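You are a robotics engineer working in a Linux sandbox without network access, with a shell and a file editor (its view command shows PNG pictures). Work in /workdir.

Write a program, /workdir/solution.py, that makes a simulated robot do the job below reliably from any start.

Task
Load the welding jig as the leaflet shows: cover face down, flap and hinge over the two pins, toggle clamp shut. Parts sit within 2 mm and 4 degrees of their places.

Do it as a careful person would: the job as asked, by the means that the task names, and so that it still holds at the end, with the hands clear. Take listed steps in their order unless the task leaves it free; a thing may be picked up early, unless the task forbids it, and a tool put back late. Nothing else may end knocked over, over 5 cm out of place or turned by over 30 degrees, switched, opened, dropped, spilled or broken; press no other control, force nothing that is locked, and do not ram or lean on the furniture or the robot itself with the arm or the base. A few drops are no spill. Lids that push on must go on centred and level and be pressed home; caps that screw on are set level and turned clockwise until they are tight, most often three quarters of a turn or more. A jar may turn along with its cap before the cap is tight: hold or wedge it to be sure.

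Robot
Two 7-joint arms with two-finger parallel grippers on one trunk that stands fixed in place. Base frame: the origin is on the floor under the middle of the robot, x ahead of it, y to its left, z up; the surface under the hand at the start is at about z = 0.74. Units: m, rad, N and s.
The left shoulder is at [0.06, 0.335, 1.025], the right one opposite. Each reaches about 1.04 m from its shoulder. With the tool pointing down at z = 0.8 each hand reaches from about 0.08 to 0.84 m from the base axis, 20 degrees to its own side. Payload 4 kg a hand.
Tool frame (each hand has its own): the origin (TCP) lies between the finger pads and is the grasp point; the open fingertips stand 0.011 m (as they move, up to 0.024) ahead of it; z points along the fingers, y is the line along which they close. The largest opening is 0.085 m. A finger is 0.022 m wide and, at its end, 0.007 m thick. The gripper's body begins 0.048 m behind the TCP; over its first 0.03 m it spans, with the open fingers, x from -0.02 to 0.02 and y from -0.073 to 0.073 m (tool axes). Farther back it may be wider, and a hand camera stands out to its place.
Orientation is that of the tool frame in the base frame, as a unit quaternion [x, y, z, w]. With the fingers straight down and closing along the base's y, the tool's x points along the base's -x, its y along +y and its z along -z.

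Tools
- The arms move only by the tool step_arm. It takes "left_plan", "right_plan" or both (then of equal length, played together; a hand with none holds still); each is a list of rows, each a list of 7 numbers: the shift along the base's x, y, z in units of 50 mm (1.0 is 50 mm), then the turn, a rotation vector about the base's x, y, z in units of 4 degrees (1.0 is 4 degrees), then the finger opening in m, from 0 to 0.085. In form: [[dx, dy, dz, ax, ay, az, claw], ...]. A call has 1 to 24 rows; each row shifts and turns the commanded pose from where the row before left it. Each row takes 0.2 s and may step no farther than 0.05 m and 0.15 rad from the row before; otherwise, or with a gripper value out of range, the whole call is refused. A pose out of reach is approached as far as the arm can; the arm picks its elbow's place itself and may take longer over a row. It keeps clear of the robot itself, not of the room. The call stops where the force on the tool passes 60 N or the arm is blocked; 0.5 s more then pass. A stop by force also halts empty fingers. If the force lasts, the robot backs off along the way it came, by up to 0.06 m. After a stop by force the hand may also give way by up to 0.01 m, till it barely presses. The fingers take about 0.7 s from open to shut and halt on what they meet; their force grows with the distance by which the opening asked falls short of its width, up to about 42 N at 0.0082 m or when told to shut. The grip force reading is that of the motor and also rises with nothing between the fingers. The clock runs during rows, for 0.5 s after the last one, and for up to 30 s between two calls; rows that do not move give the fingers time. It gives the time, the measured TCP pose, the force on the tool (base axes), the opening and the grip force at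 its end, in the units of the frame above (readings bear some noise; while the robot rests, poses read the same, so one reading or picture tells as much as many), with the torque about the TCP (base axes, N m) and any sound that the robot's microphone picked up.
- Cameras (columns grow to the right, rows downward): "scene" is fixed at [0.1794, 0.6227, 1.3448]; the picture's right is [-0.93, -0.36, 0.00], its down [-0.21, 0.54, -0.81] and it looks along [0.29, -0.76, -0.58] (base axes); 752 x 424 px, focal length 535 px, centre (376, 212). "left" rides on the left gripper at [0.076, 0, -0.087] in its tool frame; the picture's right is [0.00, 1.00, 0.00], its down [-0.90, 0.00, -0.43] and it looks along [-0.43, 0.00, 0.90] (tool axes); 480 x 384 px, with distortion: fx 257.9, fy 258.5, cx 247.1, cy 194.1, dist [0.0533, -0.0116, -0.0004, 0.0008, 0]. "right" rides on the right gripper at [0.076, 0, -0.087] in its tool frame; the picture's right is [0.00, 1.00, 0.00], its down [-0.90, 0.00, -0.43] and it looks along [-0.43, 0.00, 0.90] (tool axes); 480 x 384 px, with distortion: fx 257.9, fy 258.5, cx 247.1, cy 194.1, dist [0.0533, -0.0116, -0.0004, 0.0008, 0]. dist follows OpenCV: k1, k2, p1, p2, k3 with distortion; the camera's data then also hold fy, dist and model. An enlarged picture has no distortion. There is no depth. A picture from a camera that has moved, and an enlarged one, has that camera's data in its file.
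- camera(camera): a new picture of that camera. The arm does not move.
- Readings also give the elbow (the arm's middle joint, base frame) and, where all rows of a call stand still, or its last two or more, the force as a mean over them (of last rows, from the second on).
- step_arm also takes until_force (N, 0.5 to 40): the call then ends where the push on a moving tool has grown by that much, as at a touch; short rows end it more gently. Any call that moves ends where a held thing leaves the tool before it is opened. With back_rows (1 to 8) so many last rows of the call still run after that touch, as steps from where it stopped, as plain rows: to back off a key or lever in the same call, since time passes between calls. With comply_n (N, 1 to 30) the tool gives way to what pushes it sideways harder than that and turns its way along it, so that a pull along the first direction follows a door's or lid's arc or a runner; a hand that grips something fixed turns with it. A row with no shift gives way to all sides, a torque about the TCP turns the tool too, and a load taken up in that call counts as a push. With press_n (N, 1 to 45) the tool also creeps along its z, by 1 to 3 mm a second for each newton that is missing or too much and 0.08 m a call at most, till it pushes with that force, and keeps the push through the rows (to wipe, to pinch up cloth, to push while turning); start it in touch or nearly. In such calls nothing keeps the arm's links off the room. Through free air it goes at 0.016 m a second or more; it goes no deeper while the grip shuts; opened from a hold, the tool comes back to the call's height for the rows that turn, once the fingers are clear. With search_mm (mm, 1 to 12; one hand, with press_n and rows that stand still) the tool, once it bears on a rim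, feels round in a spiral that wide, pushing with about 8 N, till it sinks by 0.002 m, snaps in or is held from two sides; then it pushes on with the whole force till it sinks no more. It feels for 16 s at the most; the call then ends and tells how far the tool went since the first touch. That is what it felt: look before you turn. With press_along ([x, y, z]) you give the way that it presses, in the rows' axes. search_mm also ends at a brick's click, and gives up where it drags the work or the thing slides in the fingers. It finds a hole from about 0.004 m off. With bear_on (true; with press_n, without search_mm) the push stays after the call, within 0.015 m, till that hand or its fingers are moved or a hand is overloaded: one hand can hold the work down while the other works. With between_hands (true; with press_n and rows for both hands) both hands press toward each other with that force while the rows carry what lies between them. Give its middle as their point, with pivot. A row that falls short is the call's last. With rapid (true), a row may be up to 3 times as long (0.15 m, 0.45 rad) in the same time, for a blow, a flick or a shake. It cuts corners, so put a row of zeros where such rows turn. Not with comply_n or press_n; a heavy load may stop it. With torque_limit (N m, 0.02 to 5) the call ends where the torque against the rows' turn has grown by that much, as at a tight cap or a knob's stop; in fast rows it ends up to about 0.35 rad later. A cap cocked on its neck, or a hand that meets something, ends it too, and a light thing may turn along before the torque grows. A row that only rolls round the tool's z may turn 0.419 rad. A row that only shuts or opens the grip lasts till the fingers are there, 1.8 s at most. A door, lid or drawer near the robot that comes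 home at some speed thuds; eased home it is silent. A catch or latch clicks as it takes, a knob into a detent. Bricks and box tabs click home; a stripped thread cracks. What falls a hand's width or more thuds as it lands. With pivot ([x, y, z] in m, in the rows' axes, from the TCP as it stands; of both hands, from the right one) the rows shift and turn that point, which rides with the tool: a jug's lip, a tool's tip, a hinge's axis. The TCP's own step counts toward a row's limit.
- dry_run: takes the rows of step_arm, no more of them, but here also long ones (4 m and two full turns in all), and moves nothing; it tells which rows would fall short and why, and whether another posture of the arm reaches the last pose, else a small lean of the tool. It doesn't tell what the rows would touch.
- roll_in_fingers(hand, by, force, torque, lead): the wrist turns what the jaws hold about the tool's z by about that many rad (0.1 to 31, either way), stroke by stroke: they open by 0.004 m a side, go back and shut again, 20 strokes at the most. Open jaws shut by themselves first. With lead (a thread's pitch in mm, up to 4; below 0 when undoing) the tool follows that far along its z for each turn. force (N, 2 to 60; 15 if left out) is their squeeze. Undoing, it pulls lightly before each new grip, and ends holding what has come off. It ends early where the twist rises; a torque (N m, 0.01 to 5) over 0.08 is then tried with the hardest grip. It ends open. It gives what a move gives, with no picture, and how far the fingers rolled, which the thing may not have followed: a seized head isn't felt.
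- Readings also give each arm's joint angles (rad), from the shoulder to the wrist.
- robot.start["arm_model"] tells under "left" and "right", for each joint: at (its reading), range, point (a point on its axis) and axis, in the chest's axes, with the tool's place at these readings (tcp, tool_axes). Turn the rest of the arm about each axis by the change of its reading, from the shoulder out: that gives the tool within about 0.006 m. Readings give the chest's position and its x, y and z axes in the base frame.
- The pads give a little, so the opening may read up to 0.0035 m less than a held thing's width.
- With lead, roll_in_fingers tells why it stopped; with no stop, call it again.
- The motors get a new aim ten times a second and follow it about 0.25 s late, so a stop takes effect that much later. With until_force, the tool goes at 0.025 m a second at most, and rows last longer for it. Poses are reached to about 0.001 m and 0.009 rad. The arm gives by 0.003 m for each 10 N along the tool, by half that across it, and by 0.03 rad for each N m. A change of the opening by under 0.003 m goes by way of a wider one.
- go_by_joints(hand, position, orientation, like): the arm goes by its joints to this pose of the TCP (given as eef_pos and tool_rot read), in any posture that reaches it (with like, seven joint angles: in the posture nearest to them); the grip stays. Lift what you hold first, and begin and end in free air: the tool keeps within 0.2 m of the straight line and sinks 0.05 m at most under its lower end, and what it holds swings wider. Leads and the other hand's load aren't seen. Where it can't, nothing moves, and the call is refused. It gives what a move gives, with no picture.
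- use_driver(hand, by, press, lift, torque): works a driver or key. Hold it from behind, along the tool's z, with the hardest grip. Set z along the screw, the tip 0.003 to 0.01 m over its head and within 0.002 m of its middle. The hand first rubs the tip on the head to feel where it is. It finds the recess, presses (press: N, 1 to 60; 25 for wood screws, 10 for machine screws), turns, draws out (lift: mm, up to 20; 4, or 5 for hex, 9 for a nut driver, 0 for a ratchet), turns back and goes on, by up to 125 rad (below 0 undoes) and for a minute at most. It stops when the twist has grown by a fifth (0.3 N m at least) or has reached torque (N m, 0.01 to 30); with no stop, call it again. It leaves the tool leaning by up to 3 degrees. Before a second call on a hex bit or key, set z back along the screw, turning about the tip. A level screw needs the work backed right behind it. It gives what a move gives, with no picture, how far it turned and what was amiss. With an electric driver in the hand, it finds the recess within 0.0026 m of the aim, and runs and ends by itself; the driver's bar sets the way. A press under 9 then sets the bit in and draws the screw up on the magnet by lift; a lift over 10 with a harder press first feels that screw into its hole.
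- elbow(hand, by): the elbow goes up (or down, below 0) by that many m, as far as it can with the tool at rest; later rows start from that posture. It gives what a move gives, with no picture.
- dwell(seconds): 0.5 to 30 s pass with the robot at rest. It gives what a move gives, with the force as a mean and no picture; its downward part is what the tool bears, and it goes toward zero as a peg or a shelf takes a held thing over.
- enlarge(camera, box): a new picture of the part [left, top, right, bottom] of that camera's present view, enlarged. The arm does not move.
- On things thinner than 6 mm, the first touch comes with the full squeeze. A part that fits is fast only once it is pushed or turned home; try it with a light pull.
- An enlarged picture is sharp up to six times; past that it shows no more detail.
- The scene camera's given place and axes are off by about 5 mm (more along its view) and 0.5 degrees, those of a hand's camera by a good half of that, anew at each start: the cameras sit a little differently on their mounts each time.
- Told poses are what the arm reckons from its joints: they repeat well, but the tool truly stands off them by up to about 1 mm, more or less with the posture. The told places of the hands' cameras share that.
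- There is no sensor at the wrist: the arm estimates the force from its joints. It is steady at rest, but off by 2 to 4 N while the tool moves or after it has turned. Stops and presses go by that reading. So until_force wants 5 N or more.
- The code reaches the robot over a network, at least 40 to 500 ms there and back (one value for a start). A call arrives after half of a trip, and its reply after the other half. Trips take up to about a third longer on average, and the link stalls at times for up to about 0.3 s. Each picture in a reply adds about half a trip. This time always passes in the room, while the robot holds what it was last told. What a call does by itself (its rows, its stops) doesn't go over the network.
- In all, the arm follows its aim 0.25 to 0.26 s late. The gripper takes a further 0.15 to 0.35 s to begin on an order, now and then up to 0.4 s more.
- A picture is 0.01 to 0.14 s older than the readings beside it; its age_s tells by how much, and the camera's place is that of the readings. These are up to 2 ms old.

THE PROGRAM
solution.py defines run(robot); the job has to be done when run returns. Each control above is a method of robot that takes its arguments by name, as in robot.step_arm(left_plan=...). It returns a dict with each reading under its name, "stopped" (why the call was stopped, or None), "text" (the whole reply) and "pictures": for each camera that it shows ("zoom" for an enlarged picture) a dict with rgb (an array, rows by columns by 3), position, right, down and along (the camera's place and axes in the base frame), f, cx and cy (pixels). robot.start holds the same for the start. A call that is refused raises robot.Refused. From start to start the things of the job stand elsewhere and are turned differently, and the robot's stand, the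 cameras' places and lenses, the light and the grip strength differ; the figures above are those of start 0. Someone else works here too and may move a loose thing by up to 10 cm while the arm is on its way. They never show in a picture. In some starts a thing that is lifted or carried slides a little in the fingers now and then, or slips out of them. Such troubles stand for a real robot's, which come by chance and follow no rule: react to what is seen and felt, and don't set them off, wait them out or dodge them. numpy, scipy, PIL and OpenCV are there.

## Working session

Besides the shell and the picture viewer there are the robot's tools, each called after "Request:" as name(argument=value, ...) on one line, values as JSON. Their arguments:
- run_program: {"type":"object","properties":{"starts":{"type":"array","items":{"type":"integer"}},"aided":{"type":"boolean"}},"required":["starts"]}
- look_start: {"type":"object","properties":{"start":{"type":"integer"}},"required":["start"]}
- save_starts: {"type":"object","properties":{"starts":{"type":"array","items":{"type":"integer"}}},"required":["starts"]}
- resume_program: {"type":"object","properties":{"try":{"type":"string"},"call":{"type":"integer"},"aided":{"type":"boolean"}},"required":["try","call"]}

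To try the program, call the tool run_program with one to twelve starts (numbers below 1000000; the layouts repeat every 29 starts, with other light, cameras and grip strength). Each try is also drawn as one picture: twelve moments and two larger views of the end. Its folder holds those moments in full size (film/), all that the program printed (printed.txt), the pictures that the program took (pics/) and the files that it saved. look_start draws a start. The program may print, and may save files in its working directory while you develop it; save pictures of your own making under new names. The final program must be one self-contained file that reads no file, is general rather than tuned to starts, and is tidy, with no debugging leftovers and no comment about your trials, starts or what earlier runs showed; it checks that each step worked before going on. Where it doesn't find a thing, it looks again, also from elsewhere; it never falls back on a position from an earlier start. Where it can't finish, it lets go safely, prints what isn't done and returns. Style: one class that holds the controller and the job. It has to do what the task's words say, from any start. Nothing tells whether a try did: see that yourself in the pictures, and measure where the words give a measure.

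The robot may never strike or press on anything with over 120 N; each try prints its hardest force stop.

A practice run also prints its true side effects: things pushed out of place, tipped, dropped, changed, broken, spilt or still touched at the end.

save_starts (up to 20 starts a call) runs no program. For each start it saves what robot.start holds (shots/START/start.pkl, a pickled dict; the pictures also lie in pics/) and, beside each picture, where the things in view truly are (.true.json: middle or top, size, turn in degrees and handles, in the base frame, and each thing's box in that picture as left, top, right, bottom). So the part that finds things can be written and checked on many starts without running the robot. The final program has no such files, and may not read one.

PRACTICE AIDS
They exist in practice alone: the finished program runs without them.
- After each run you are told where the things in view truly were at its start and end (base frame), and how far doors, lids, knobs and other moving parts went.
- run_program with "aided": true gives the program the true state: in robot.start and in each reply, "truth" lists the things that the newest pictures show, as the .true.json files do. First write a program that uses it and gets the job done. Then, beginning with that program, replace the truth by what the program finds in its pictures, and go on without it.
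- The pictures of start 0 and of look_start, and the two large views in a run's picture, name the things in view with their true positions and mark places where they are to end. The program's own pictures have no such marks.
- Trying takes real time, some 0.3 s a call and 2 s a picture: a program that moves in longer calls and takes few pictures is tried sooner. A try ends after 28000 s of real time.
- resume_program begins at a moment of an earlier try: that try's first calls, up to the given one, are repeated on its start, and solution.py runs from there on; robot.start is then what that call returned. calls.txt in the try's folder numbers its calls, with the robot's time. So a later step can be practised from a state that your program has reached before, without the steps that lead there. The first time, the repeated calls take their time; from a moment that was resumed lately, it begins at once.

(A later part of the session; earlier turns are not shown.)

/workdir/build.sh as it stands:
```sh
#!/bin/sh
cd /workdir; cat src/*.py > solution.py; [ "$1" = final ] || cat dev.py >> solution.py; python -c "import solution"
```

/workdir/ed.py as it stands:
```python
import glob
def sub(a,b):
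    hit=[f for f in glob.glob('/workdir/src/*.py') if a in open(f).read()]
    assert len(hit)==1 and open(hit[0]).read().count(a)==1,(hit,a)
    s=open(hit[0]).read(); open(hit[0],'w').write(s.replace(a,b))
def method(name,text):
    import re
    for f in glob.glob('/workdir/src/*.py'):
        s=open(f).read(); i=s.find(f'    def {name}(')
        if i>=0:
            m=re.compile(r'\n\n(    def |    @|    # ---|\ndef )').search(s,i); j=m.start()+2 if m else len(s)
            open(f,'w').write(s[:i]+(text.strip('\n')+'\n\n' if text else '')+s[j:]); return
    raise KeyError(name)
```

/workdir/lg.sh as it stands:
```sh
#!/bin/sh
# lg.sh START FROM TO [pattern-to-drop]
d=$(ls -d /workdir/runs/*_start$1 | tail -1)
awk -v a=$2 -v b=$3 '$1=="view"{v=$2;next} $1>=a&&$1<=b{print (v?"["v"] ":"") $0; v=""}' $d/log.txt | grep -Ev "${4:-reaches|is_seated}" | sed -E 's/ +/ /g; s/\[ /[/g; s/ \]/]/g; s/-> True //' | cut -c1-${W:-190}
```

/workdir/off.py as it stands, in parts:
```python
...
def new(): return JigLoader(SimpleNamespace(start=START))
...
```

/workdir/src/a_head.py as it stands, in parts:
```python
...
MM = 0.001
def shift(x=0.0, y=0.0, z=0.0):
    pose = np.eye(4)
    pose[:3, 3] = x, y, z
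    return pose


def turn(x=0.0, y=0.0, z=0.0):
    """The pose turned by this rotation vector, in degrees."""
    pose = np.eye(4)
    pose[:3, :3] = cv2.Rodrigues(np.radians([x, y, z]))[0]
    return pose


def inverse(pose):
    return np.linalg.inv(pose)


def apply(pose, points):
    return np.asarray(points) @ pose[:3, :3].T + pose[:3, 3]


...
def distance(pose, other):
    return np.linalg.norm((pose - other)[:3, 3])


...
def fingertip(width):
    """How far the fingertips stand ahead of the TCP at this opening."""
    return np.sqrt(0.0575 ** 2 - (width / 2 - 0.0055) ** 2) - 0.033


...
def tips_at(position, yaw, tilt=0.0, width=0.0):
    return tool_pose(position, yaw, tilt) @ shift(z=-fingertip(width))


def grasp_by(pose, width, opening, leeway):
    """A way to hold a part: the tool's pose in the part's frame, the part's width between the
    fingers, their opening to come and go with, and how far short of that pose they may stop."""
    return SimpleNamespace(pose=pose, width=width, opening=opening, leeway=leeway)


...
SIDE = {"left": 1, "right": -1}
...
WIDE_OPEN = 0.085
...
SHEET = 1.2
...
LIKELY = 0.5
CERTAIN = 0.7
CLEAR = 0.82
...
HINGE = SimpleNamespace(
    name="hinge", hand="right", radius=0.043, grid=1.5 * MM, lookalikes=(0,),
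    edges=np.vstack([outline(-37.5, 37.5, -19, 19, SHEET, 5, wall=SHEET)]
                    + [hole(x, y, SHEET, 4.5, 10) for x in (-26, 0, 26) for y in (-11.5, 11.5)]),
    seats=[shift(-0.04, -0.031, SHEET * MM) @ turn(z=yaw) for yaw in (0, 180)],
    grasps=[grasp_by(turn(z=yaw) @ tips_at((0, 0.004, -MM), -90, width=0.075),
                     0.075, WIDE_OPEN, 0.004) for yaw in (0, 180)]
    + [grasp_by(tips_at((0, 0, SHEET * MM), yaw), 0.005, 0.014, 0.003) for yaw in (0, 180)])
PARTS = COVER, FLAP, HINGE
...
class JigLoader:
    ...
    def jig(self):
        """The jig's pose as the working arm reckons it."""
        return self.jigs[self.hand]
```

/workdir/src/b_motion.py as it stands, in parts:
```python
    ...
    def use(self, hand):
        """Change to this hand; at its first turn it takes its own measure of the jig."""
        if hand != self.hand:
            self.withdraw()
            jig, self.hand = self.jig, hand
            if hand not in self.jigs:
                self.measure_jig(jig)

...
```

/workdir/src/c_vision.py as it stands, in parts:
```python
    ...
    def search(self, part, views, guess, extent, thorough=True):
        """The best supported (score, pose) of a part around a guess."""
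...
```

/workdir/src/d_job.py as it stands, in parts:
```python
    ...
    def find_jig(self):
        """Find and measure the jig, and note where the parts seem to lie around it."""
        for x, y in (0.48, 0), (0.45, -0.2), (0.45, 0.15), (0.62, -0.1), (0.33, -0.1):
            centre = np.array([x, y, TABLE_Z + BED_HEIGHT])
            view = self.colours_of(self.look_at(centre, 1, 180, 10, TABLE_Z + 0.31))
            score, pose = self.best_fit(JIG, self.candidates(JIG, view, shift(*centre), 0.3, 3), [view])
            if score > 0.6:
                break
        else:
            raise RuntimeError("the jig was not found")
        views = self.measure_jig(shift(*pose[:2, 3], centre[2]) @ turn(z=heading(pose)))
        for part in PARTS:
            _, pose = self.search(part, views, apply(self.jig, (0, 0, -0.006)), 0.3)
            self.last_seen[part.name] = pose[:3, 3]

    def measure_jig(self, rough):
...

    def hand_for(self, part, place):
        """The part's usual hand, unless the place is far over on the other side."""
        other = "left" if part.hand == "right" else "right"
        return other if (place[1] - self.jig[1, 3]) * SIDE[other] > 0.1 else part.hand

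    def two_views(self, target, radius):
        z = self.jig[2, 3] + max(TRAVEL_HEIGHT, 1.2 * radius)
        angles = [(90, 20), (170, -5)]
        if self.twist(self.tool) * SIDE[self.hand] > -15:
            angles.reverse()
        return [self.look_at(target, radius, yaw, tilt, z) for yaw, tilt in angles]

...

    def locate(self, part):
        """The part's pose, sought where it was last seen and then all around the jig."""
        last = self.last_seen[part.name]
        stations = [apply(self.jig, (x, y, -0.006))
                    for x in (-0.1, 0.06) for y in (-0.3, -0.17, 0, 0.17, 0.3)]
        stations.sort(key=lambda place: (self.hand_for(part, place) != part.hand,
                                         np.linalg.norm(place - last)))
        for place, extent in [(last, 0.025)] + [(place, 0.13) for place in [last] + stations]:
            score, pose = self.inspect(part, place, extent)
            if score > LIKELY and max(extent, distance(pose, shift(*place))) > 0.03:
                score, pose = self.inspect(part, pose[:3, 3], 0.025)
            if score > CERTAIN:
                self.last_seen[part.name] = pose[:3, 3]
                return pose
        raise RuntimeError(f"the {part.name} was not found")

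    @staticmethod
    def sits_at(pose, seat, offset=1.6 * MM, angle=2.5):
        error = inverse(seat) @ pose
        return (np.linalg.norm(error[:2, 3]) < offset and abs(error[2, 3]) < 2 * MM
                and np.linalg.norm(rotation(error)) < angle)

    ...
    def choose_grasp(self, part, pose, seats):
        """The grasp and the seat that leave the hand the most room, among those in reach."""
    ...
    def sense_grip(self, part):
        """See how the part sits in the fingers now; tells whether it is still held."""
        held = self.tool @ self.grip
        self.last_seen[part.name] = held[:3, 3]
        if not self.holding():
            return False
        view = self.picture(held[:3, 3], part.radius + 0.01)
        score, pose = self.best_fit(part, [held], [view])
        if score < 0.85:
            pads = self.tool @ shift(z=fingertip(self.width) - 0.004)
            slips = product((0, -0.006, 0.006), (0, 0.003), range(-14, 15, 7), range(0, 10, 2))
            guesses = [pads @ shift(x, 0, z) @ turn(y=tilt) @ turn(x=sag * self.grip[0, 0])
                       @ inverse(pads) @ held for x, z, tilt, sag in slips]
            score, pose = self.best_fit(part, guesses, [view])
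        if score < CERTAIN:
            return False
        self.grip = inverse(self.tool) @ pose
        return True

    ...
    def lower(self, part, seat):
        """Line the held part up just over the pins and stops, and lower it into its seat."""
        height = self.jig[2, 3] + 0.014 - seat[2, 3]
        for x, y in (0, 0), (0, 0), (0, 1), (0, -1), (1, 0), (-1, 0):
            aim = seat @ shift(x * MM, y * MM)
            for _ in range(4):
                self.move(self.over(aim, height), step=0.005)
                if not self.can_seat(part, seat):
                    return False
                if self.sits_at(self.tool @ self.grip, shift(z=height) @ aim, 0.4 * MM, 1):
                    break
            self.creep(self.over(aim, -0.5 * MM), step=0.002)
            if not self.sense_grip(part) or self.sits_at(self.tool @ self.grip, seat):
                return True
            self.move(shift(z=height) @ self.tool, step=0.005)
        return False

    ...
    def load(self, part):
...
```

```bash
cd /workdir && python - <<'E'
import pickle,glob,numpy as np
from scipy.spatial.transform import Rotation as R
o=[]
for f in glob.glob('shots/*/start.pkl'):
    s=pickle.load(open(f,'rb'))
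    for h in ('left','right'):
        r=R.from_quat(s[h+'_tool_rot']); p=s['pictures'][h]
        o.append(np.r_[r.inv().apply(np.array(p['position'])-s[h+'_eef_pos'])*1000, r.inv().apply(p['along']),p['f']])
o=np.array(o); np.set_printoptions(precision=3,suppress=True); print(len(o),o.min(0),o.max(0))
E
python - <<'E'
from ed import *
sub('''            _, pose = self.search(part, views, apply(self.jig, (0, 0, -0.006)), 0.3)
            self.last_seen[part.name] = pose[:3, 3]
''','''            middle = self.jig @ shift(-0.06, 0, -0.006)
            _, self.last_seen[part.name] = self.search(part, views, middle, 0.26, thorough=False)
''')
method('hand_for','''
    def hand_for(self, part, pose):
        """The part's usual hand, unless the pose is far over on the other side."""
        other = "left" if part.hand == "right" else "right"
        return other if (pose[1, 3] - self.jig[1, 3]) * SIDE[other] > 0.1 else part.hand
''')
method('inspect','''
    def inspect(self, part, guess, extent):
        """Look for a part within extent of a guess near the jig; gives (score, pose)."""
        self.use(self.hand_for(part, guess))
        local = inverse(self.jig) @ guess
        local[:3, 3] = np.clip(local[:3, 3], (-0.2, -0.35, -0.016), (0.12, 0.35, 0.006))
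        guess = self.jig @ local
        return self.search(part, self.two_views(guess[:3, 3], part.radius + extent), guess, extent)
''')
method('locate','''
    def locate(self, part):
        """The part's pose, sought where it was last seen and then all around the jig."""
        last = self.last_seen[part.name]
        stations = [self.jig @ shift(x, y, -0.006)
                    for x in (-0.1, 0.06) for y in (-0.3, -0.17, 0, 0.17, 0.3)]
        stations.sort(key=lambda guess: (self.hand_for(part, guess) != part.hand,
                                         distance(guess, last)))
        for guess, extent in [(last, 0.025)] + [(guess, 0.13) for guess in [last] + stations]:
            score, pose = self.inspect(part, guess, extent)
            if score > LIKELY and max(extent, distance(pose, guess)) > 0.03:
                score, pose = self.inspect(part, pose, 0.025)
            if score > CERTAIN:
                self.last_seen[part.name] = pose
                return pose
        raise RuntimeError(f"the {part.name} was not found")
''')
sub('''self.last_seen[part.name] = held[:3, 3]''','''self.last_seen[part.name] = held''')
sub('''    def sits_at(pose, seat, offset=1.6 * MM, angle=2.5):
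        error = inverse(seat) @ pose
        return (np.linalg.norm(error[:2, 3]) < offset and abs(error[2, 3]) < 2 * MM
''','''    def sits_at(pose, seat, offset=2 * MM, angle=3):
        error = inverse(seat) @ pose
        return (np.linalg.norm(error[:2, 3]) < offset and abs(error[2, 3]) < 3 * MM
''')
sub('''self.sits_at(self.tool @ self.grip, seat):''','''self.sits_at(self.tool @ self.grip, seat, angle=4):''')
sub('''if score < 0.85:''','''if score < CLEAR:''')
sub('''    grasps=[grasp_by(turn(z=yaw) @ tips_at((0, 0.004, -MM), -90, width=0.075),
                     0.075, WIDE_OPEN, 0.004) for yaw in (0, 180)]
    + [grasp_by(tips_at((0, 0, SHEET * MM), yaw), 0.005, 0.014, 0.003) for yaw in (0, 180)])''',
'''    grasps=[grasp_by(turn(z=yaw) @ tips_at((0, y * MM, z * MM), -90, tilt, 0.075),
                     0.075, WIDE_OPEN, 0.004)
            for yaw in (0, 180) for tilt, y, z in ((0, 4, -1), (-10, 0, 1), (-20, -4, 3), (-30, -5, 4.5))]
    + [grasp_by(tips_at((0, 0, SHEET * MM), yaw), 0.005, 0.014, 0.003) for yaw in (0, 180)])''')
E
cat > t15.py <<'E'
from off import *
L=new(); L.jigs={'right':shift(0.43,0,0.756)}; L.reaches=lambda p:True
for g in HINGE.grasps[:4]: print(g.pose[:3,2],g.pose[:3,3]*1000, apply(g.pose,[(x,0,fingertip(.075)) for x in (-.011,.011)])[:,1:]*1000)
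p=L.jig@shift(-.0427,-.0304,.0064)@turn(x=14.8)
g,s=L.choose_grasp(HINGE,p,HINGE.seats); print([g is x for x in HINGE.grasps].index(True),(inverse(L.jig)@s)[:3,3])
E
python t15.py
```

```text
58 [ 75.     -1.554 -87.101  -0.433  -0.002   0.901 257.9  ] [ 77.401   1.328 -85.954  -0.428   0.002   0.904 257.9  ]
[ 0. -0. -1.] [-0.    4.   13.77] [[-7. -1.]
 [15. -1.]]
[ 0.   -0.17 -0.98] [-0.    2.57 15.55] [[-10.83   2.91]
 [ 10.83  -0.91]]
[ 0.   -0.34 -0.94] [-0.    1.05 16.88] [[-14.34   6.76]
 [  6.34  -0.76]]
[ 0.   -0.5  -0.87] [-0.    2.39 17.29] [[-14.53  10.  ]
 [  4.53  -1.  ]]
3 [-0.04 -0.03  0.  ]
```

```bash
cd /workdir && ./build.sh
```

```text
(no output)
```

Request:
run_program(starts=[0,1,5,6,7,8,9,10,11,12])

```text
start 0: the program ran to its end; ended at 368 s after 207 calls; force stops 0; side effects: none; picture: runs/016_start0/film.png
truly, at the start (base frame, m): pressed cover middle [0.431, 0.165, 0.764], turned 90.0 degrees; tabbed flap middle [0.479, -0.014, 0.764], turned -167.0 degrees; flat hinge middle [0.481, -0.215, 0.759], turned -90.0 degrees; toggle clamp middle [0.391, -0.115, 0.829], turned to 95.0 degrees (shut 0.0, open 95.0); water tube middle [0.513, -0.415, 0.783], turned -90.0 degrees; copper shank middle [0.589, -0.415, 0.783], turned -90.0 degrees; leaflet middle [0.737, -0.046, 0.873], turned -86.0 degrees
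truly, at the end (base frame, m): pressed cover middle [0.431, -0.01, 0.76], turned 90.0 degrees; tabbed flap middle [0.391, -0.01, 0.764], turned -90.0 degrees; flat hinge middle [0.391, -0.041, 0.76], turned -90.0 degrees; water tube middle [0.513, -0.415, 0.783], turned -90.0 degrees; electrode cap middle [0.501, -0.505, 0.752], turned -90.0 degrees; copper shank middle [0.589, -0.415, 0.783], turned -90.0 degrees; red work t-shirt middle [0.43, 0.659, 0.784], its own corners (two of the hem, then the upper outer ends) [[0.419, 0.729, 0.741], [0.423, 0.518, 0.749], [0.369, 0.606, 0.741], [0.38, 0.644, 0.741]], the middle of its top edge [0.358, 0.589, 0.741], 13% lying open; toggle clamp middle [0.391, -0.051, 0.797], turned to 0.1 degrees (shut 0.0, open 95.0)
truly, parts that move: toggle clamp turns from 0 (shut) to 95 (open) degrees: 95 at the start, 0.1 to 95 on the way, 0.1 at the end
The jig is loaded and clamped.
t368 cpu22 transfers [1, 5, 1] inspects 13 stops 3 lost 3 unreach 0

start 1: the program ran to its end; ended at 367 s after 194 calls; force stops 0; side effects: none; picture: runs/016_start1/film.png
truly, at the start (base frame, m): pressed cover middle [0.431, 0.165, 0.764], turned 90.0 degrees; tabbed flap middle [0.376, -0.227, 0.763], turned 7.0 degrees; flat hinge middle [0.481, -0.215, 0.759], turned -90.0 degrees; water tube middle [0.513, -0.415, 0.783], turned -90.0 degrees; copper shank middle [0.589, -0.415, 0.783], turned -90.0 degrees; electrode cap middle [0.501, -0.505, 0.752], turned -90.0 degrees; toggle clamp middle [0.391, -0.115, 0.829], turned to 95.0 degrees (shut 0.0, open 95.0); leaflet middle [0.719, 0.104, 0.873], turned -73.0 degrees; leaflet middle [0.84, -0.57, 0.873], turned -90.0 degrees
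truly, at the end (base frame, m): pressed cover middle [0.432, -0.01, 0.76], turned 90.0 degrees; tabbed flap middle [0.391, -0.01, 0.764], turned -90.0 degrees; flat hinge middle [0.392, -0.041, 0.76], turned -90.0 degrees; water tube middle [0.513, -0.415, 0.783], turned -90.0 degrees; electrode cap middle [0.501, -0.505, 0.752], turned -90.0 degrees; copper shank middle [0.589, -0.415, 0.783], turned -90.0 degrees; toggle clamp middle [0.391, -0.051, 0.797], turned to 0.1 degrees (shut 0.0, open 95.0)
truly, parts that move: toggle clamp turns from 0 (shut) to 95 (open) degrees: 95 at the start, 0.1 to 95 on the way, 0.1 at the end
The jig is loaded and clamped.
t367 cpu42 transfers [2, 1, 1] inspects 16 stops 2 lost 0 unreach 0

start 5: the program ran to its end; ended at 539 s after 223 calls; force stops 0; side effects: none; picture: runs/016_start5/film.png
truly, at the start (base frame, m): pressed cover middle [0.481, 0.165, 0.764], turned 90.0 degrees; tabbed flap middle [0.38, -0.143, 0.759], turned -98.0 degrees; flat hinge middle [0.531, -0.215, 0.759], turned -90.0 degrees; toggle clamp middle [0.441, -0.115, 0.829], turned to 95.0 degrees (shut 0.0, open 95.0); leaflet middle [0.758, -0.002, 0.873], turned -96.0 degrees; water tube middle [0.563, -0.415, 0.783], turned -90.0 degrees
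truly, at the end (base frame, m): pressed cover middle [0.481, -0.01, 0.76], turned 90.0 degrees; tabbed flap middle [0.441, -0.01, 0.764], turned -90.0 degrees; flat hinge middle [0.441, -0.041, 0.76], turned -90.0 degrees; water tube middle [0.563, -0.415, 0.783], turned -90.0 degrees; electrode cap middle [0.551, -0.505, 0.752], turned -90.0 degrees; red work t-shirt middle [0.48, 0.659, 0.784], its own corners (two of the hem, then the upper outer ends) [[0.469, 0.729, 0.741], [0.473, 0.518, 0.749], [0.419, 0.606, 0.741], [0.43, 0.644, 0.741]], the middle of its top edge [0.408, 0.589, 0.741], 13% lying open; copper shank middle [0.639, -0.415, 0.783], turned -90.0 degrees
truly, parts that move: toggle clamp turns from 0 (shut) to 95 (open) degrees: 95 at the start, 0.1 to 95 on the way, 0.1 at the end
The jig is loaded and clamped.
t538 cpu33 transfers [5, 1, 1] inspects 15 stops 4 lost 1 unreach 0

start 6: the program ran to its end; ended at 339 s after 181 calls; force stops 0; side effects: none; picture: runs/016_start6/film.png
truly, at the start (base frame, m): pressed cover middle [0.481, 0.165, 0.764], turned 90.0 degrees; tabbed flap middle [0.422, -0.184, 0.761], turned 84.0 degrees; flat hinge middle [0.531, -0.215, 0.759], turned -90.0 degrees; toggle clamp middle [0.441, -0.115, 0.829], turned to 95.0 degrees (shut 0.0, open 95.0); water tube middle [0.563, -0.415, 0.783], turned -90.0 degrees; copper shank middle [0.639, -0.415, 0.783], turned -90.0 degrees; leaflet middle [0.749, -0.017, 0.873], turned -82.0 degrees; electrode cap middle [0.551, -0.505, 0.752], turned -90.0 degrees
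truly, at the end (base frame, m): pressed cover middle [0.481, -0.01, 0.76], turned 90.0 degrees; tabbed flap middle [0.441, -0.01, 0.764], turned -90.0 degrees; flat hinge middle [0.441, -0.041, 0.76], turned -90.0 degrees; water tube middle [0.563, -0.415, 0.783], turned -90.0 degrees; electrode cap middle [0.551, -0.505, 0.752], turned -90.0 degrees; red work t-shirt middle [0.48, 0.659, 0.784], its own corners (two of the hem, then the upper outer ends) [[0.469, 0.729, 0.741], [0.473, 0.518, 0.749], [0.419, 0.606, 0.741], [0.43, 0.644, 0.741]], the middle of its top edge [0.408, 0.589, 0.741], 13% lying open; copper shank middle [0.639, -0.415, 0.783], turned -90.0 degrees
truly, parts that move: toggle clamp turns from 0 (shut) to 95 (open) degrees: 95 at the start, 0.1 to 95 on the way, 0.1 at the end
The jig is loaded and clamped.
t339 cpu50 transfers [1, 1, 1] inspects 17 stops 0 lost 0 unreach 0

start 7: the program ran to its end; ended at 256 s after 145 calls; force stops 0; side effects: none; picture: runs/016_start7/film.png
truly, at the start (base frame, m): pressed cover middle [0.431, 0.165, 0.764], turned 90.0 degrees; tabbed flap middle [0.276, -0.172, 0.748], turned 96.0 degrees; flat hinge middle [0.481, -0.215, 0.759], turned -90.0 degrees; leaflet middle [0.679, 0.01, 0.873], turned -84.0 degrees; toggle clamp middle [0.391, -0.115, 0.829], turned to 95.0 degrees (shut 0.0, open 95.0); water tube middle [0.513, -0.415, 0.783], turned -90.0 degrees; copper shank middle [0.589, -0.415, 0.783], turned -90.0 degrees; electrode cap middle [0.501, -0.505, 0.752], turned -90.0 degrees
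truly, at the end (base frame, m): pressed cover middle [0.432, -0.01, 0.76], turned 90.0 degrees; tabbed flap middle [0.392, -0.01, 0.764], turned -90.0 degrees; flat hinge middle [0.392, -0.041, 0.76], turned -90.0 degrees; water tube middle [0.513, -0.415, 0.783], turned -90.0 degrees; electrode cap middle [0.501, -0.505, 0.752], turned -90.0 degrees; copper shank middle [0.589, -0.415, 0.783], turned -90.0 degrees; toggle clamp middle [0.391, -0.051, 0.797], turned to 0.1 degrees (shut 0.0, open 95.0)
truly, parts that move: toggle clamp turns from 0 (shut) to 95 (open) degrees: 95 at the start, 0.1 to 95 on the way, 0.1 at the end
The jig is loaded and clamped.
t256 cpu18 transfers [1, 1, 1] inspects 7 stops 0 lost 0 unreach 0

start 8: the program ran to its end; ended at 320 s after 169 calls; force stops 0; side effects: none; picture: runs/016_start8/film.png
truly, at the start (base frame, m): pressed cover middle [0.431, 0.165, 0.764], turned 90.0 degrees; tabbed flap middle [0.472, 0.007, 0.764], turned -133.0 degrees; flat hinge middle [0.481, -0.215, 0.759], turned -90.0 degrees; toggle clamp middle [0.391, -0.115, 0.829], turned to 95.0 degrees (shut 0.0, open 95.0); water tube middle [0.513, -0.415, 0.783], turned -90.0 degrees; copper shank middle [0.589, -0.415, 0.783], turned -90.0 degrees; leaflet middle [0.748, 0.033, 0.873], turned -100.0 degrees; electrode cap middle [0.501, -0.505, 0.752], turned -90.0 degrees
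truly, at the end (base frame, m): pressed cover middle [0.432, -0.009, 0.76], turned 90.0 degrees; tabbed flap middle [0.391, -0.01, 0.764], turned -90.0 degrees; flat hinge middle [0.391, -0.041, 0.76], turned -90.0 degrees; water tube middle [0.513, -0.415, 0.783], turned -90.0 degrees; electrode cap middle [0.501, -0.505, 0.752], turned -90.0 degrees; copper shank middle [0.589, -0.415, 0.783], turned -90.0 degrees; red work t-shirt middle [0.43, 0.659, 0.784], its own corners (two of the hem, then the upper outer ends) [[0.419, 0.729, 0.741], [0.423, 0.518, 0.749], [0.369, 0.606, 0.741], [0.38, 0.644, 0.741]], the middle of its top edge [0.358, 0.589, 0.741], 13% lying open; toggle clamp middle [0.391, -0.051, 0.797], turned to 0.1 degrees (shut 0.0, open 95.0)
truly, parts that move: toggle clamp turns from 0 (shut) to 95 (open) degrees: 95 at the start, 0.1 to 95 on the way, 0.1 at the end
The jig is loaded and clamped.
t320 cpu19 transfers [1, 2, 1] inspects 8 stops 0 lost 0 unreach 0

start 9: the program ran to its end; ended at 292 s after 152 calls; force stops 0; side effects: none; picture: runs/016_start9/film.png
truly, at the start (base frame, m): pressed cover middle [0.431, 0.115, 0.764], turned 90.0 degrees; tabbed flap middle [0.292, -0.24, 0.756], turned -41.0 degrees; flat hinge middle [0.481, -0.265, 0.759], turned -90.0 degrees; water tube middle [0.513, -0.465, 0.783], turned -90.0 degrees; copper shank middle [0.589, -0.465, 0.783], turned -90.0 degrees; toggle clamp middle [0.391, -0.165, 0.829], turned to 95.0 degrees (shut 0.0, open 95.0); electrode cap middle [0.501, -0.555, 0.752], turned -90.0 degrees; leaflet middle [0.678, 0.006, 0.873], turned -95.0 degrees
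truly, at the end (base frame, m): pressed cover middle [0.432, -0.061, 0.76], turned 90.0 degrees; tabbed flap middle [0.392, -0.06, 0.764], turned -90.0 degrees; flat hinge middle [0.391, -0.091, 0.76], turned -90.0 degrees; water tube middle [0.513, -0.465, 0.783], turned -90.0 degrees; copper shank middle [0.589, -0.465, 0.783], turned -90.0 degrees; electrode cap middle [0.501, -0.555, 0.752], turned -90.0 degrees; toggle clamp middle [0.391, -0.101, 0.797], turned to 0.1 degrees (shut 0.0, open 95.0)
truly, parts that move: toggle clamp turns from 0 (shut) to 95 (open) degrees: 95 at the start, 0.1 to 95 on the way, 0.1 at the end
The jig is loaded and clamped.
t292 cpu19 transfers [1, 2, 1] inspects 9 stops 0 lost 0 unreach 0

start 10: the program ran to its end; ended at 288 s after 142 calls; force stops 0; side effects: none; picture: runs/016_start10/film.png
truly, at the start (base frame, m): pressed cover middle [0.431, 0.065, 0.764], turned 90.0 degrees; tabbed flap middle [0.271, -0.272, 0.748], turned -122.0 degrees; flat hinge middle [0.481, -0.315, 0.759], turned -90.0 degrees; water tube middle [0.513, -0.515, 0.783], turned -90.0 degrees; toggle clamp middle [0.391, -0.215, 0.829], turned to 95.0 degrees (shut 0.0, open 95.0); copper shank middle [0.589, -0.515, 0.783], turned -90.0 degrees; electrode cap middle [0.501, -0.605, 0.752], turned -90.0 degrees; leaflet middle [0.723, -0.132, 0.873], turned -95.0 degrees
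truly, at the end (base frame, m): pressed cover middle [0.432, -0.109, 0.76], turned 90.0 degrees; tabbed flap middle [0.392, -0.11, 0.764], turned -90.0 degrees; flat hinge middle [0.391, -0.141, 0.76], turned -90.0 degrees; red work t-shirt middle [0.43, 0.559, 0.784], its own corners (two of the hem, then the upper outer ends) [[0.419, 0.629, 0.741], [0.423, 0.418, 0.749], [0.369, 0.506, 0.741], [0.38, 0.544, 0.741]], the middle of its top edge [0.358, 0.489, 0.741], 13% lying open; water tube middle [0.513, -0.515, 0.783], turned -90.0 degrees; copper shank middle [0.589, -0.515, 0.783], turned -90.0 degrees; toggle clamp middle [0.391, -0.151, 0.797], turned to 0.1 degrees (shut 0.0, open 95.0); electrode cap middle [0.501, -0.605, 0.752], turned -90.0 degrees
truly, parts that move: toggle clamp turns from 0 (shut) to 95 (open) degrees: 95 at the start, 0.1 to 95 on the way, 0.1 at the end
The jig is loaded and clamped.
t288 cpu17 transfers [1, 1, 1] inspects 7 stops 0 lost 0 unreach 0

start 11: the program ran to its end; ended at 252 s after 131 calls; force stops 0; side effects: none; picture: runs/016_start11/film.png
truly, at the start (base frame, m): pressed cover middle [0.431, 0.215, 0.764], turned 90.0 degrees; tabbed flap middle [0.337, -0.102, 0.759], turned 61.0 degrees; flat hinge middle [0.481, -0.165, 0.759], turned -90.0 degrees; toggle clamp middle [0.391, -0.065, 0.829], turned to 95.0 degrees (shut 0.0, open 95.0); water tube middle [0.513, -0.365, 0.783], turned -90.0 degrees; copper shank middle [0.589, -0.365, 0.783], turned -90.0 degrees; electrode cap middle [0.501, -0.455, 0.752], turned -90.0 degrees; leaflet middle [0.739, 0.055, 0.873], turned -94.0 degrees
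truly, at the end (base frame, m): pressed cover middle [0.431, 0.041, 0.76], turned 90.0 degrees; tabbed flap middle [0.392, 0.04, 0.764], turned -90.0 degrees; flat hinge middle [0.391, 0.009, 0.76], turned -90.0 degrees; water tube middle [0.513, -0.365, 0.783], turned -90.0 degrees; electrode cap middle [0.501, -0.455, 0.752], turned -90.0 degrees; copper shank middle [0.589, -0.365, 0.783], turned -90.0 degrees; red work t-shirt middle [0.43, 0.709, 0.784], its own corners (two of the hem, then the upper outer ends) [[0.419, 0.779, 0.741], [0.423, 0.568, 0.749], [0.369, 0.656, 0.741], [0.38, 0.694, 0.741]], the middle of its top edge [0.358, 0.639, 0.741], 13% lying open
truly, parts that move: toggle clamp turns from 0 (shut) to 95 (open) degrees: 95 at the start, 0.1 to 95 on the way, 0.1 at the end
The jig is loaded and clamped.
t252 cpu15 transfers [1, 1, 1] inspects 7 stops 1 lost 0 unreach 0

start 12: the program ran to its end; ended at 418 s after 175 calls; force stops 0; side effects: none; picture: runs/016_start12/film.png
truly, at the start (base frame, m): pressed cover middle [0.431, 0.165, 0.764], turned 90.0 degrees; tabbed flap middle [0.27, -0.189, 0.748], turned 136.0 degrees; flat hinge middle [0.481, -0.215, 0.759], turned -90.0 degrees; water tube middle [0.513, -0.415, 0.783], turned -90.0 degrees; copper shank middle [0.589, -0.415, 0.783], turned -90.0 degrees; electrode cap middle [0.501, -0.505, 0.752], turned -90.0 degrees; leaflet middle [0.744, 0.02, 0.873], turned -103.0 degrees; toggle clamp middle [0.391, -0.115, 0.829], turned to 95.0 degrees (shut 0.0, open 95.0); leaflet middle [0.84, -0.57, 0.873], turned -90.0 degrees
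truly, at the end (base frame, m): pressed cover middle [0.432, -0.01, 0.76], turned 90.0 degrees; tabbed flap middle [0.391, -0.009, 0.764], turned -90.0 degrees; flat hinge middle [0.391, -0.041, 0.76], turned -90.0 degrees; water tube middle [0.513, -0.415, 0.783], turned -90.0 degrees; electrode cap middle [0.501, -0.505, 0.752], turned -90.0 degrees; copper shank middle [0.589, -0.415, 0.783], turned -90.0 degrees; red work t-shirt middle [0.43, 0.659, 0.784], its own corners (two of the hem, then the upper outer ends) [[0.419, 0.729, 0.741], [0.423, 0.518, 0.749], [0.369, 0.606, 0.741], [0.38, 0.644, 0.741]], the middle of its top edge [0.358, 0.589, 0.741], 13% lying open; toggle clamp middle [0.391, -0.051, 0.797], turned to 0.1 degrees (shut 0.0, open 95.0)
truly, parts that move: toggle clamp turns from 0 (shut) to 95 (open) degrees: 95 at the start, 0.1 to 95 on the way, 0.1 at the end
The jig is loaded and clamped.
t418 cpu20 transfers [2, 2, 1] inspects 11 stops 2 lost 2 unreach 0
```

```bash
cd /workdir && cp -r src src_016 && for s in 1 6 9; do echo "--- $s"; ./lg.sh $s 30 700 'reaches|move|best_fit|route|sense_grip.*w0.00[1-9]|sense_grip.*w0.07|calibrate|choose|== (locate|transfer|lower)' | cut -c1-140 | sed -E 's/ h[-0-9.]+ \[[-0-9. ]+\]> 0/> 0/'; done
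```

```text
--- 1
36 feel_bed (v2, v3, v4) -> 0.7562
72 feel_bed (v8, v9, v10) -> 0.7559
78 inspect flap J<[-45.7 183.8 -11.6]> 0.025 -> (0.5961, J<[-37.1 173. 5.2] h-180.0 [-15.6 1.4]>)
86 inspect flap J<[-45.7 183.8 -11.6]> 0.13 -> (0.5923, J<[-38.6 108.9 7.] h-178.7 [-9.5 4.3]>)
96 inspect flap J<[-38.6 108.9 7.]> 0.025 -> (0.6086, J<[-37.9 173.8 6.4] h0.3 [-0.3 3.7]>)
108 inspect flap J<[-100. 0. -6.]> 0.13 -> (0.5572, J<[-37.9 173.4 15.4] h90.9 [3.9 3.]>)
123 inspect flap J<[-35.5 173.8 15.7]> 0.025 -> (0.6471, J<[-35.3 174.7 10.7] h0.2 [-0.8 1.3]>)
136 inspect flap J<[60. 0. -6.]> 0.13 -> (0.5872, J<[96.9 -86.2 -0.3] h-177.9 [3.6 9.9]>)
146 inspect flap J<[96.9 -86.2 -0.3]> 0.025 -> (0.548, J<[39.2 -85.4 22.6] h178.3 [-11. -5.4]>)
155 inspect flap J<[-100. -170. -6.]> 0.13 -> (0.7991, J<[-57.7 -216.9 -0.9] h97.3 [20.5 -3.8]>)
164 inspect flap J<[-57.7 -216.9 -0.9]> 0.025 -> (0.924, J<[-58.2 -216.8 -1.8] h97.3 [22.3 -3.1]>)
174 inspect cover J<[2.3 175.6 3.8]> 0.025 -> (0.867, J<[-0.1 175.4 3.6] h0.0 [-0.6 -0.7]>)
185 pick cover J<[-0.1 175.4 3.6] h0.0 [-0.6 -0.7]> -> True
190 == set_down 
202 inspect cover J<[-1.5 120.9 25.4]> 0.025 -> (0.8464, J<[-0.7 128.1 0.5] h-0.1 [17.6 -0.9]>)
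217 pick cover J<[-0.7 128.1 0.5] h-0.1 [17.6 -0.9]> -> True
236 inspect cover J<[0.1 0.2 0.5]> 0.025 -> (0.8228, J<[0.2 -0.7 0.5] h-0.0 [0.6 -0.2]>)
246 inspect flap J<[-58.2 -216.8 -1.8]> 0.025 -> (0.9188, J<[-57.9 -217.1 -2.] h97.4 [22.2 -2.9]>)
260 pick flap J<[-57.9 -217.1 -2.] h97.4 [22.2 -2.9]> -> True
296 inspect flap J<[-40. -0. 1.]> 0.025 -> (0.901, J<[-39.8 0.8 -0.1] h0.3 [-1. -0.6]>)
302 inspect hinge J<[50.1 -205. 0.5]> 0.025 -> (0.9779, J<[49.8 -204.9 -0.3] h0.0 [-0.4 -0.4]>)
314 pick hinge J<[49.8 -204.9 -0.3] h0.0 [-0.4 -0.4]> -> True
338 inspect hinge J<[-40.6 -31.1 2.]> 0.025 -> (0.8899, J<[-39.9 -31. 0.6] h0.1 [-1.1 -0.7]>)
338 == check_jig 
344 clamp_angle (v69, v70) -> 91
344 == push_clamp 
358 == check_jig 
363 clamp_angle (v71, v72) -> -2
--- 6
34 feel_bed (v2, v3, v4) -> 0.7555
48 inspect flap J<[50.1 -235.6 2.1]> 0.025 -> (0.6133, J<[49.8 -235.1 -4.2] h179.9 [-11.7 -0.4]>)
56 inspect flap J<[50.1 -235.6 2.1]> 0.13 -> (0.6184, J<[49.8 -235.6 -3.9] h179.5 [-12.8 -0.9]>)
66 inspect flap J<[49.8 -235.6 -3.9]> 0.025 -> (0.6451, J<[50. -234.8 -4.] h179.9 [-12. -0.2]>)
74 inspect flap J<[60. -300. -6.]> 0.13 -> (0.5303, J<[167.6 -414.3 4.2] h1.1 [5.2 -2.8]>)
84 inspect flap J<[167.6 -414.3 4.2]> 0.025 -> (0.5296, J<[86.3 -400.2 -11.9] h-177.1 [-0.7 7.3]>)
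92 inspect flap J<[60. -170. -6.]> 0.13 -> (0.605, J<[97.7 -97.3 -4.5] h179.8 [1.7 3.2]>)
101 inspect flap J<[97.7 -97.3 -4.5]> 0.025 -> (0.5909, J<[27.6 -86.5 26.6] h178.4 [-15.7 -3.]>)
110 inspect flap J<[-100. -300. -6.]> 0.13 -> (0.514, J<[49.8 -196.6 0.6] h0.3 [-0.2 -0.4]>)
120 inspect flap J<[49.8 -196.6 0.6]> 0.025 -> (0.6294, J<[50. -234.5 -4.4] h-179.9 [-14.2 0.2]>)
129 inspect flap J<[-100. -170. -6.]> 0.13 -> (0.8502, J<[-59.4 -177.3 -1.5] h174.4 [23.6 0.4]>)
135 inspect flap J<[-59.4 -177.3 -1.5]> 0.025 -> (0.9018, J<[-59.5 -177.1 -2.1] h174.3 [23.3 0.]>)
163 feel_bed (v30, v31, v32) -> 0.7557
169 inspect cover J<[-0.1 175.7 3.9]> 0.025 -> (0.8534, J<[0.2 175.3 4.3] h-0.0 [-0.4 -0.6]>)
183 pick cover J<[0.2 175.3 4.3] h-0.0 [-0.4 -0.6]> -> True
202 inspect cover J<[0.1 0.5 0.1]> 0.025 -> (0.8185, J<[0.1 0.1 0.6] h-0.4 [0.3 -0.5]>)
217 inspect flap J<[-59.5 -177.1 -2.1]> 0.025 -> (0.888, J<[-59.8 -177.3 -2.5] h174.3 [23.2 -0.1]>)
234 pick flap J<[-59.8 -177.3 -2.5] h174.3 [23.2 -0.1]> -> True
266 inspect flap J<[-39.9 -0.1 0.3]> 0.025 -> (0.8893, J<[-40.4 0.2 0.2] h-0.0 [0.3 0.1]>)
272 inspect hinge J<[49.8 -204.4 1.]> 0.025 -> (0.9878, J<[50.2 -204.7 0.4] h-0.0 [-0.1 0.]>)
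285 pick hinge J<[50.2 -204.7 0.4] h-0.0 [-0.1 0.]> -> True
310 inspect hinge J<[-39.6 -31.4 1.8]> 0.025 -> (0.9563, J<[-39.8 -31.2 1.8] h-0.0 [-0.1 -0.1]>)
310 == check_jig 
316 clamp_angle (v68, v69) -> 91
316 == push_clamp 
330 == check_jig 
335 clamp_angle (v70, v71) -> -3
--- 9
49 feel_bed (v2, v3, v4) -> 0.7557
62 inspect flap J<[-137.3 -181.3 -7.6]> 0.025 -> (0.847, J<[-138. -180.8 -8.2] h48.7 [-14. 0.3]>)
93 feel_bed (v10, v11, v12) -> 0.7562
100 inspect cover J<[-0.2 175.9 2.2]> 0.025 -> (0.8584, J<[0.1 175.2 4.3] h-0.1 [-0.6 -1.]>)
114 pick cover J<[0.1 175.2 4.3] h-0.1 [-0.6 -1.]> -> True
140 inspect cover J<[0.2 0.1 0.3]> 0.025 -> (0.8128, J<[0.3 -0.4 0.2] h-0.2 [-0.1 -0.7]>)
156 inspect flap J<[-138. -180.8 -8.2]> 0.025 -> (0.8718, J<[-137.6 -180.7 -7.1] h48.8 [-14.6 -0.1]>)
164 pick flap J<[-137.6 -180.7 -7.1] h48.8 [-14.6 -0.1]> -> False
164 == set_down 
175 inspect flap J<[-137.6 -180.7 -7.1]> 0.025 -> (0.9433, J<[-163.2 -196.8 -16.] h48.0 [-0.1 -0.1]>)
181 inspect flap J<[-163.2 -196.8 -16.]> 0.025 -> (0.9001, J<[-163.1 -196.7 -15.8] h48.1 [-0.3 -0.2]>)
194 pick flap J<[-163.1 -196.7 -15.8] h48.1 [-0.3 -0.2]> -> True
217 inspect flap J<[-39.8 0.1 0.1]> 0.025 -> (0.8936, J<[-39.7 -0.1 0.1] h-0.2 [0.7 -0.1]>)
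224 inspect hinge J<[49.8 -205.2 -0.]> 0.025 -> (0.9605, J<[49.8 -205. 0.8] h0.0 [-0.2 -0.4]>)
238 pick hinge J<[49.8 -205. 0.8] h0.0 [-0.2 -0.4]> -> True
262 inspect hinge J<[-39.6 -31. 2.1]> 0.025 -> (0.9096, J<[-39.7 -30.7 1.2] h-0.1 [-0.6 -0.3]>)
262 == check_jig 
267 clamp_angle (v51, v52) -> 92
267 == push_clamp 
282 == check_jig 
287 clamp_angle (v53, v54) -> -2
```

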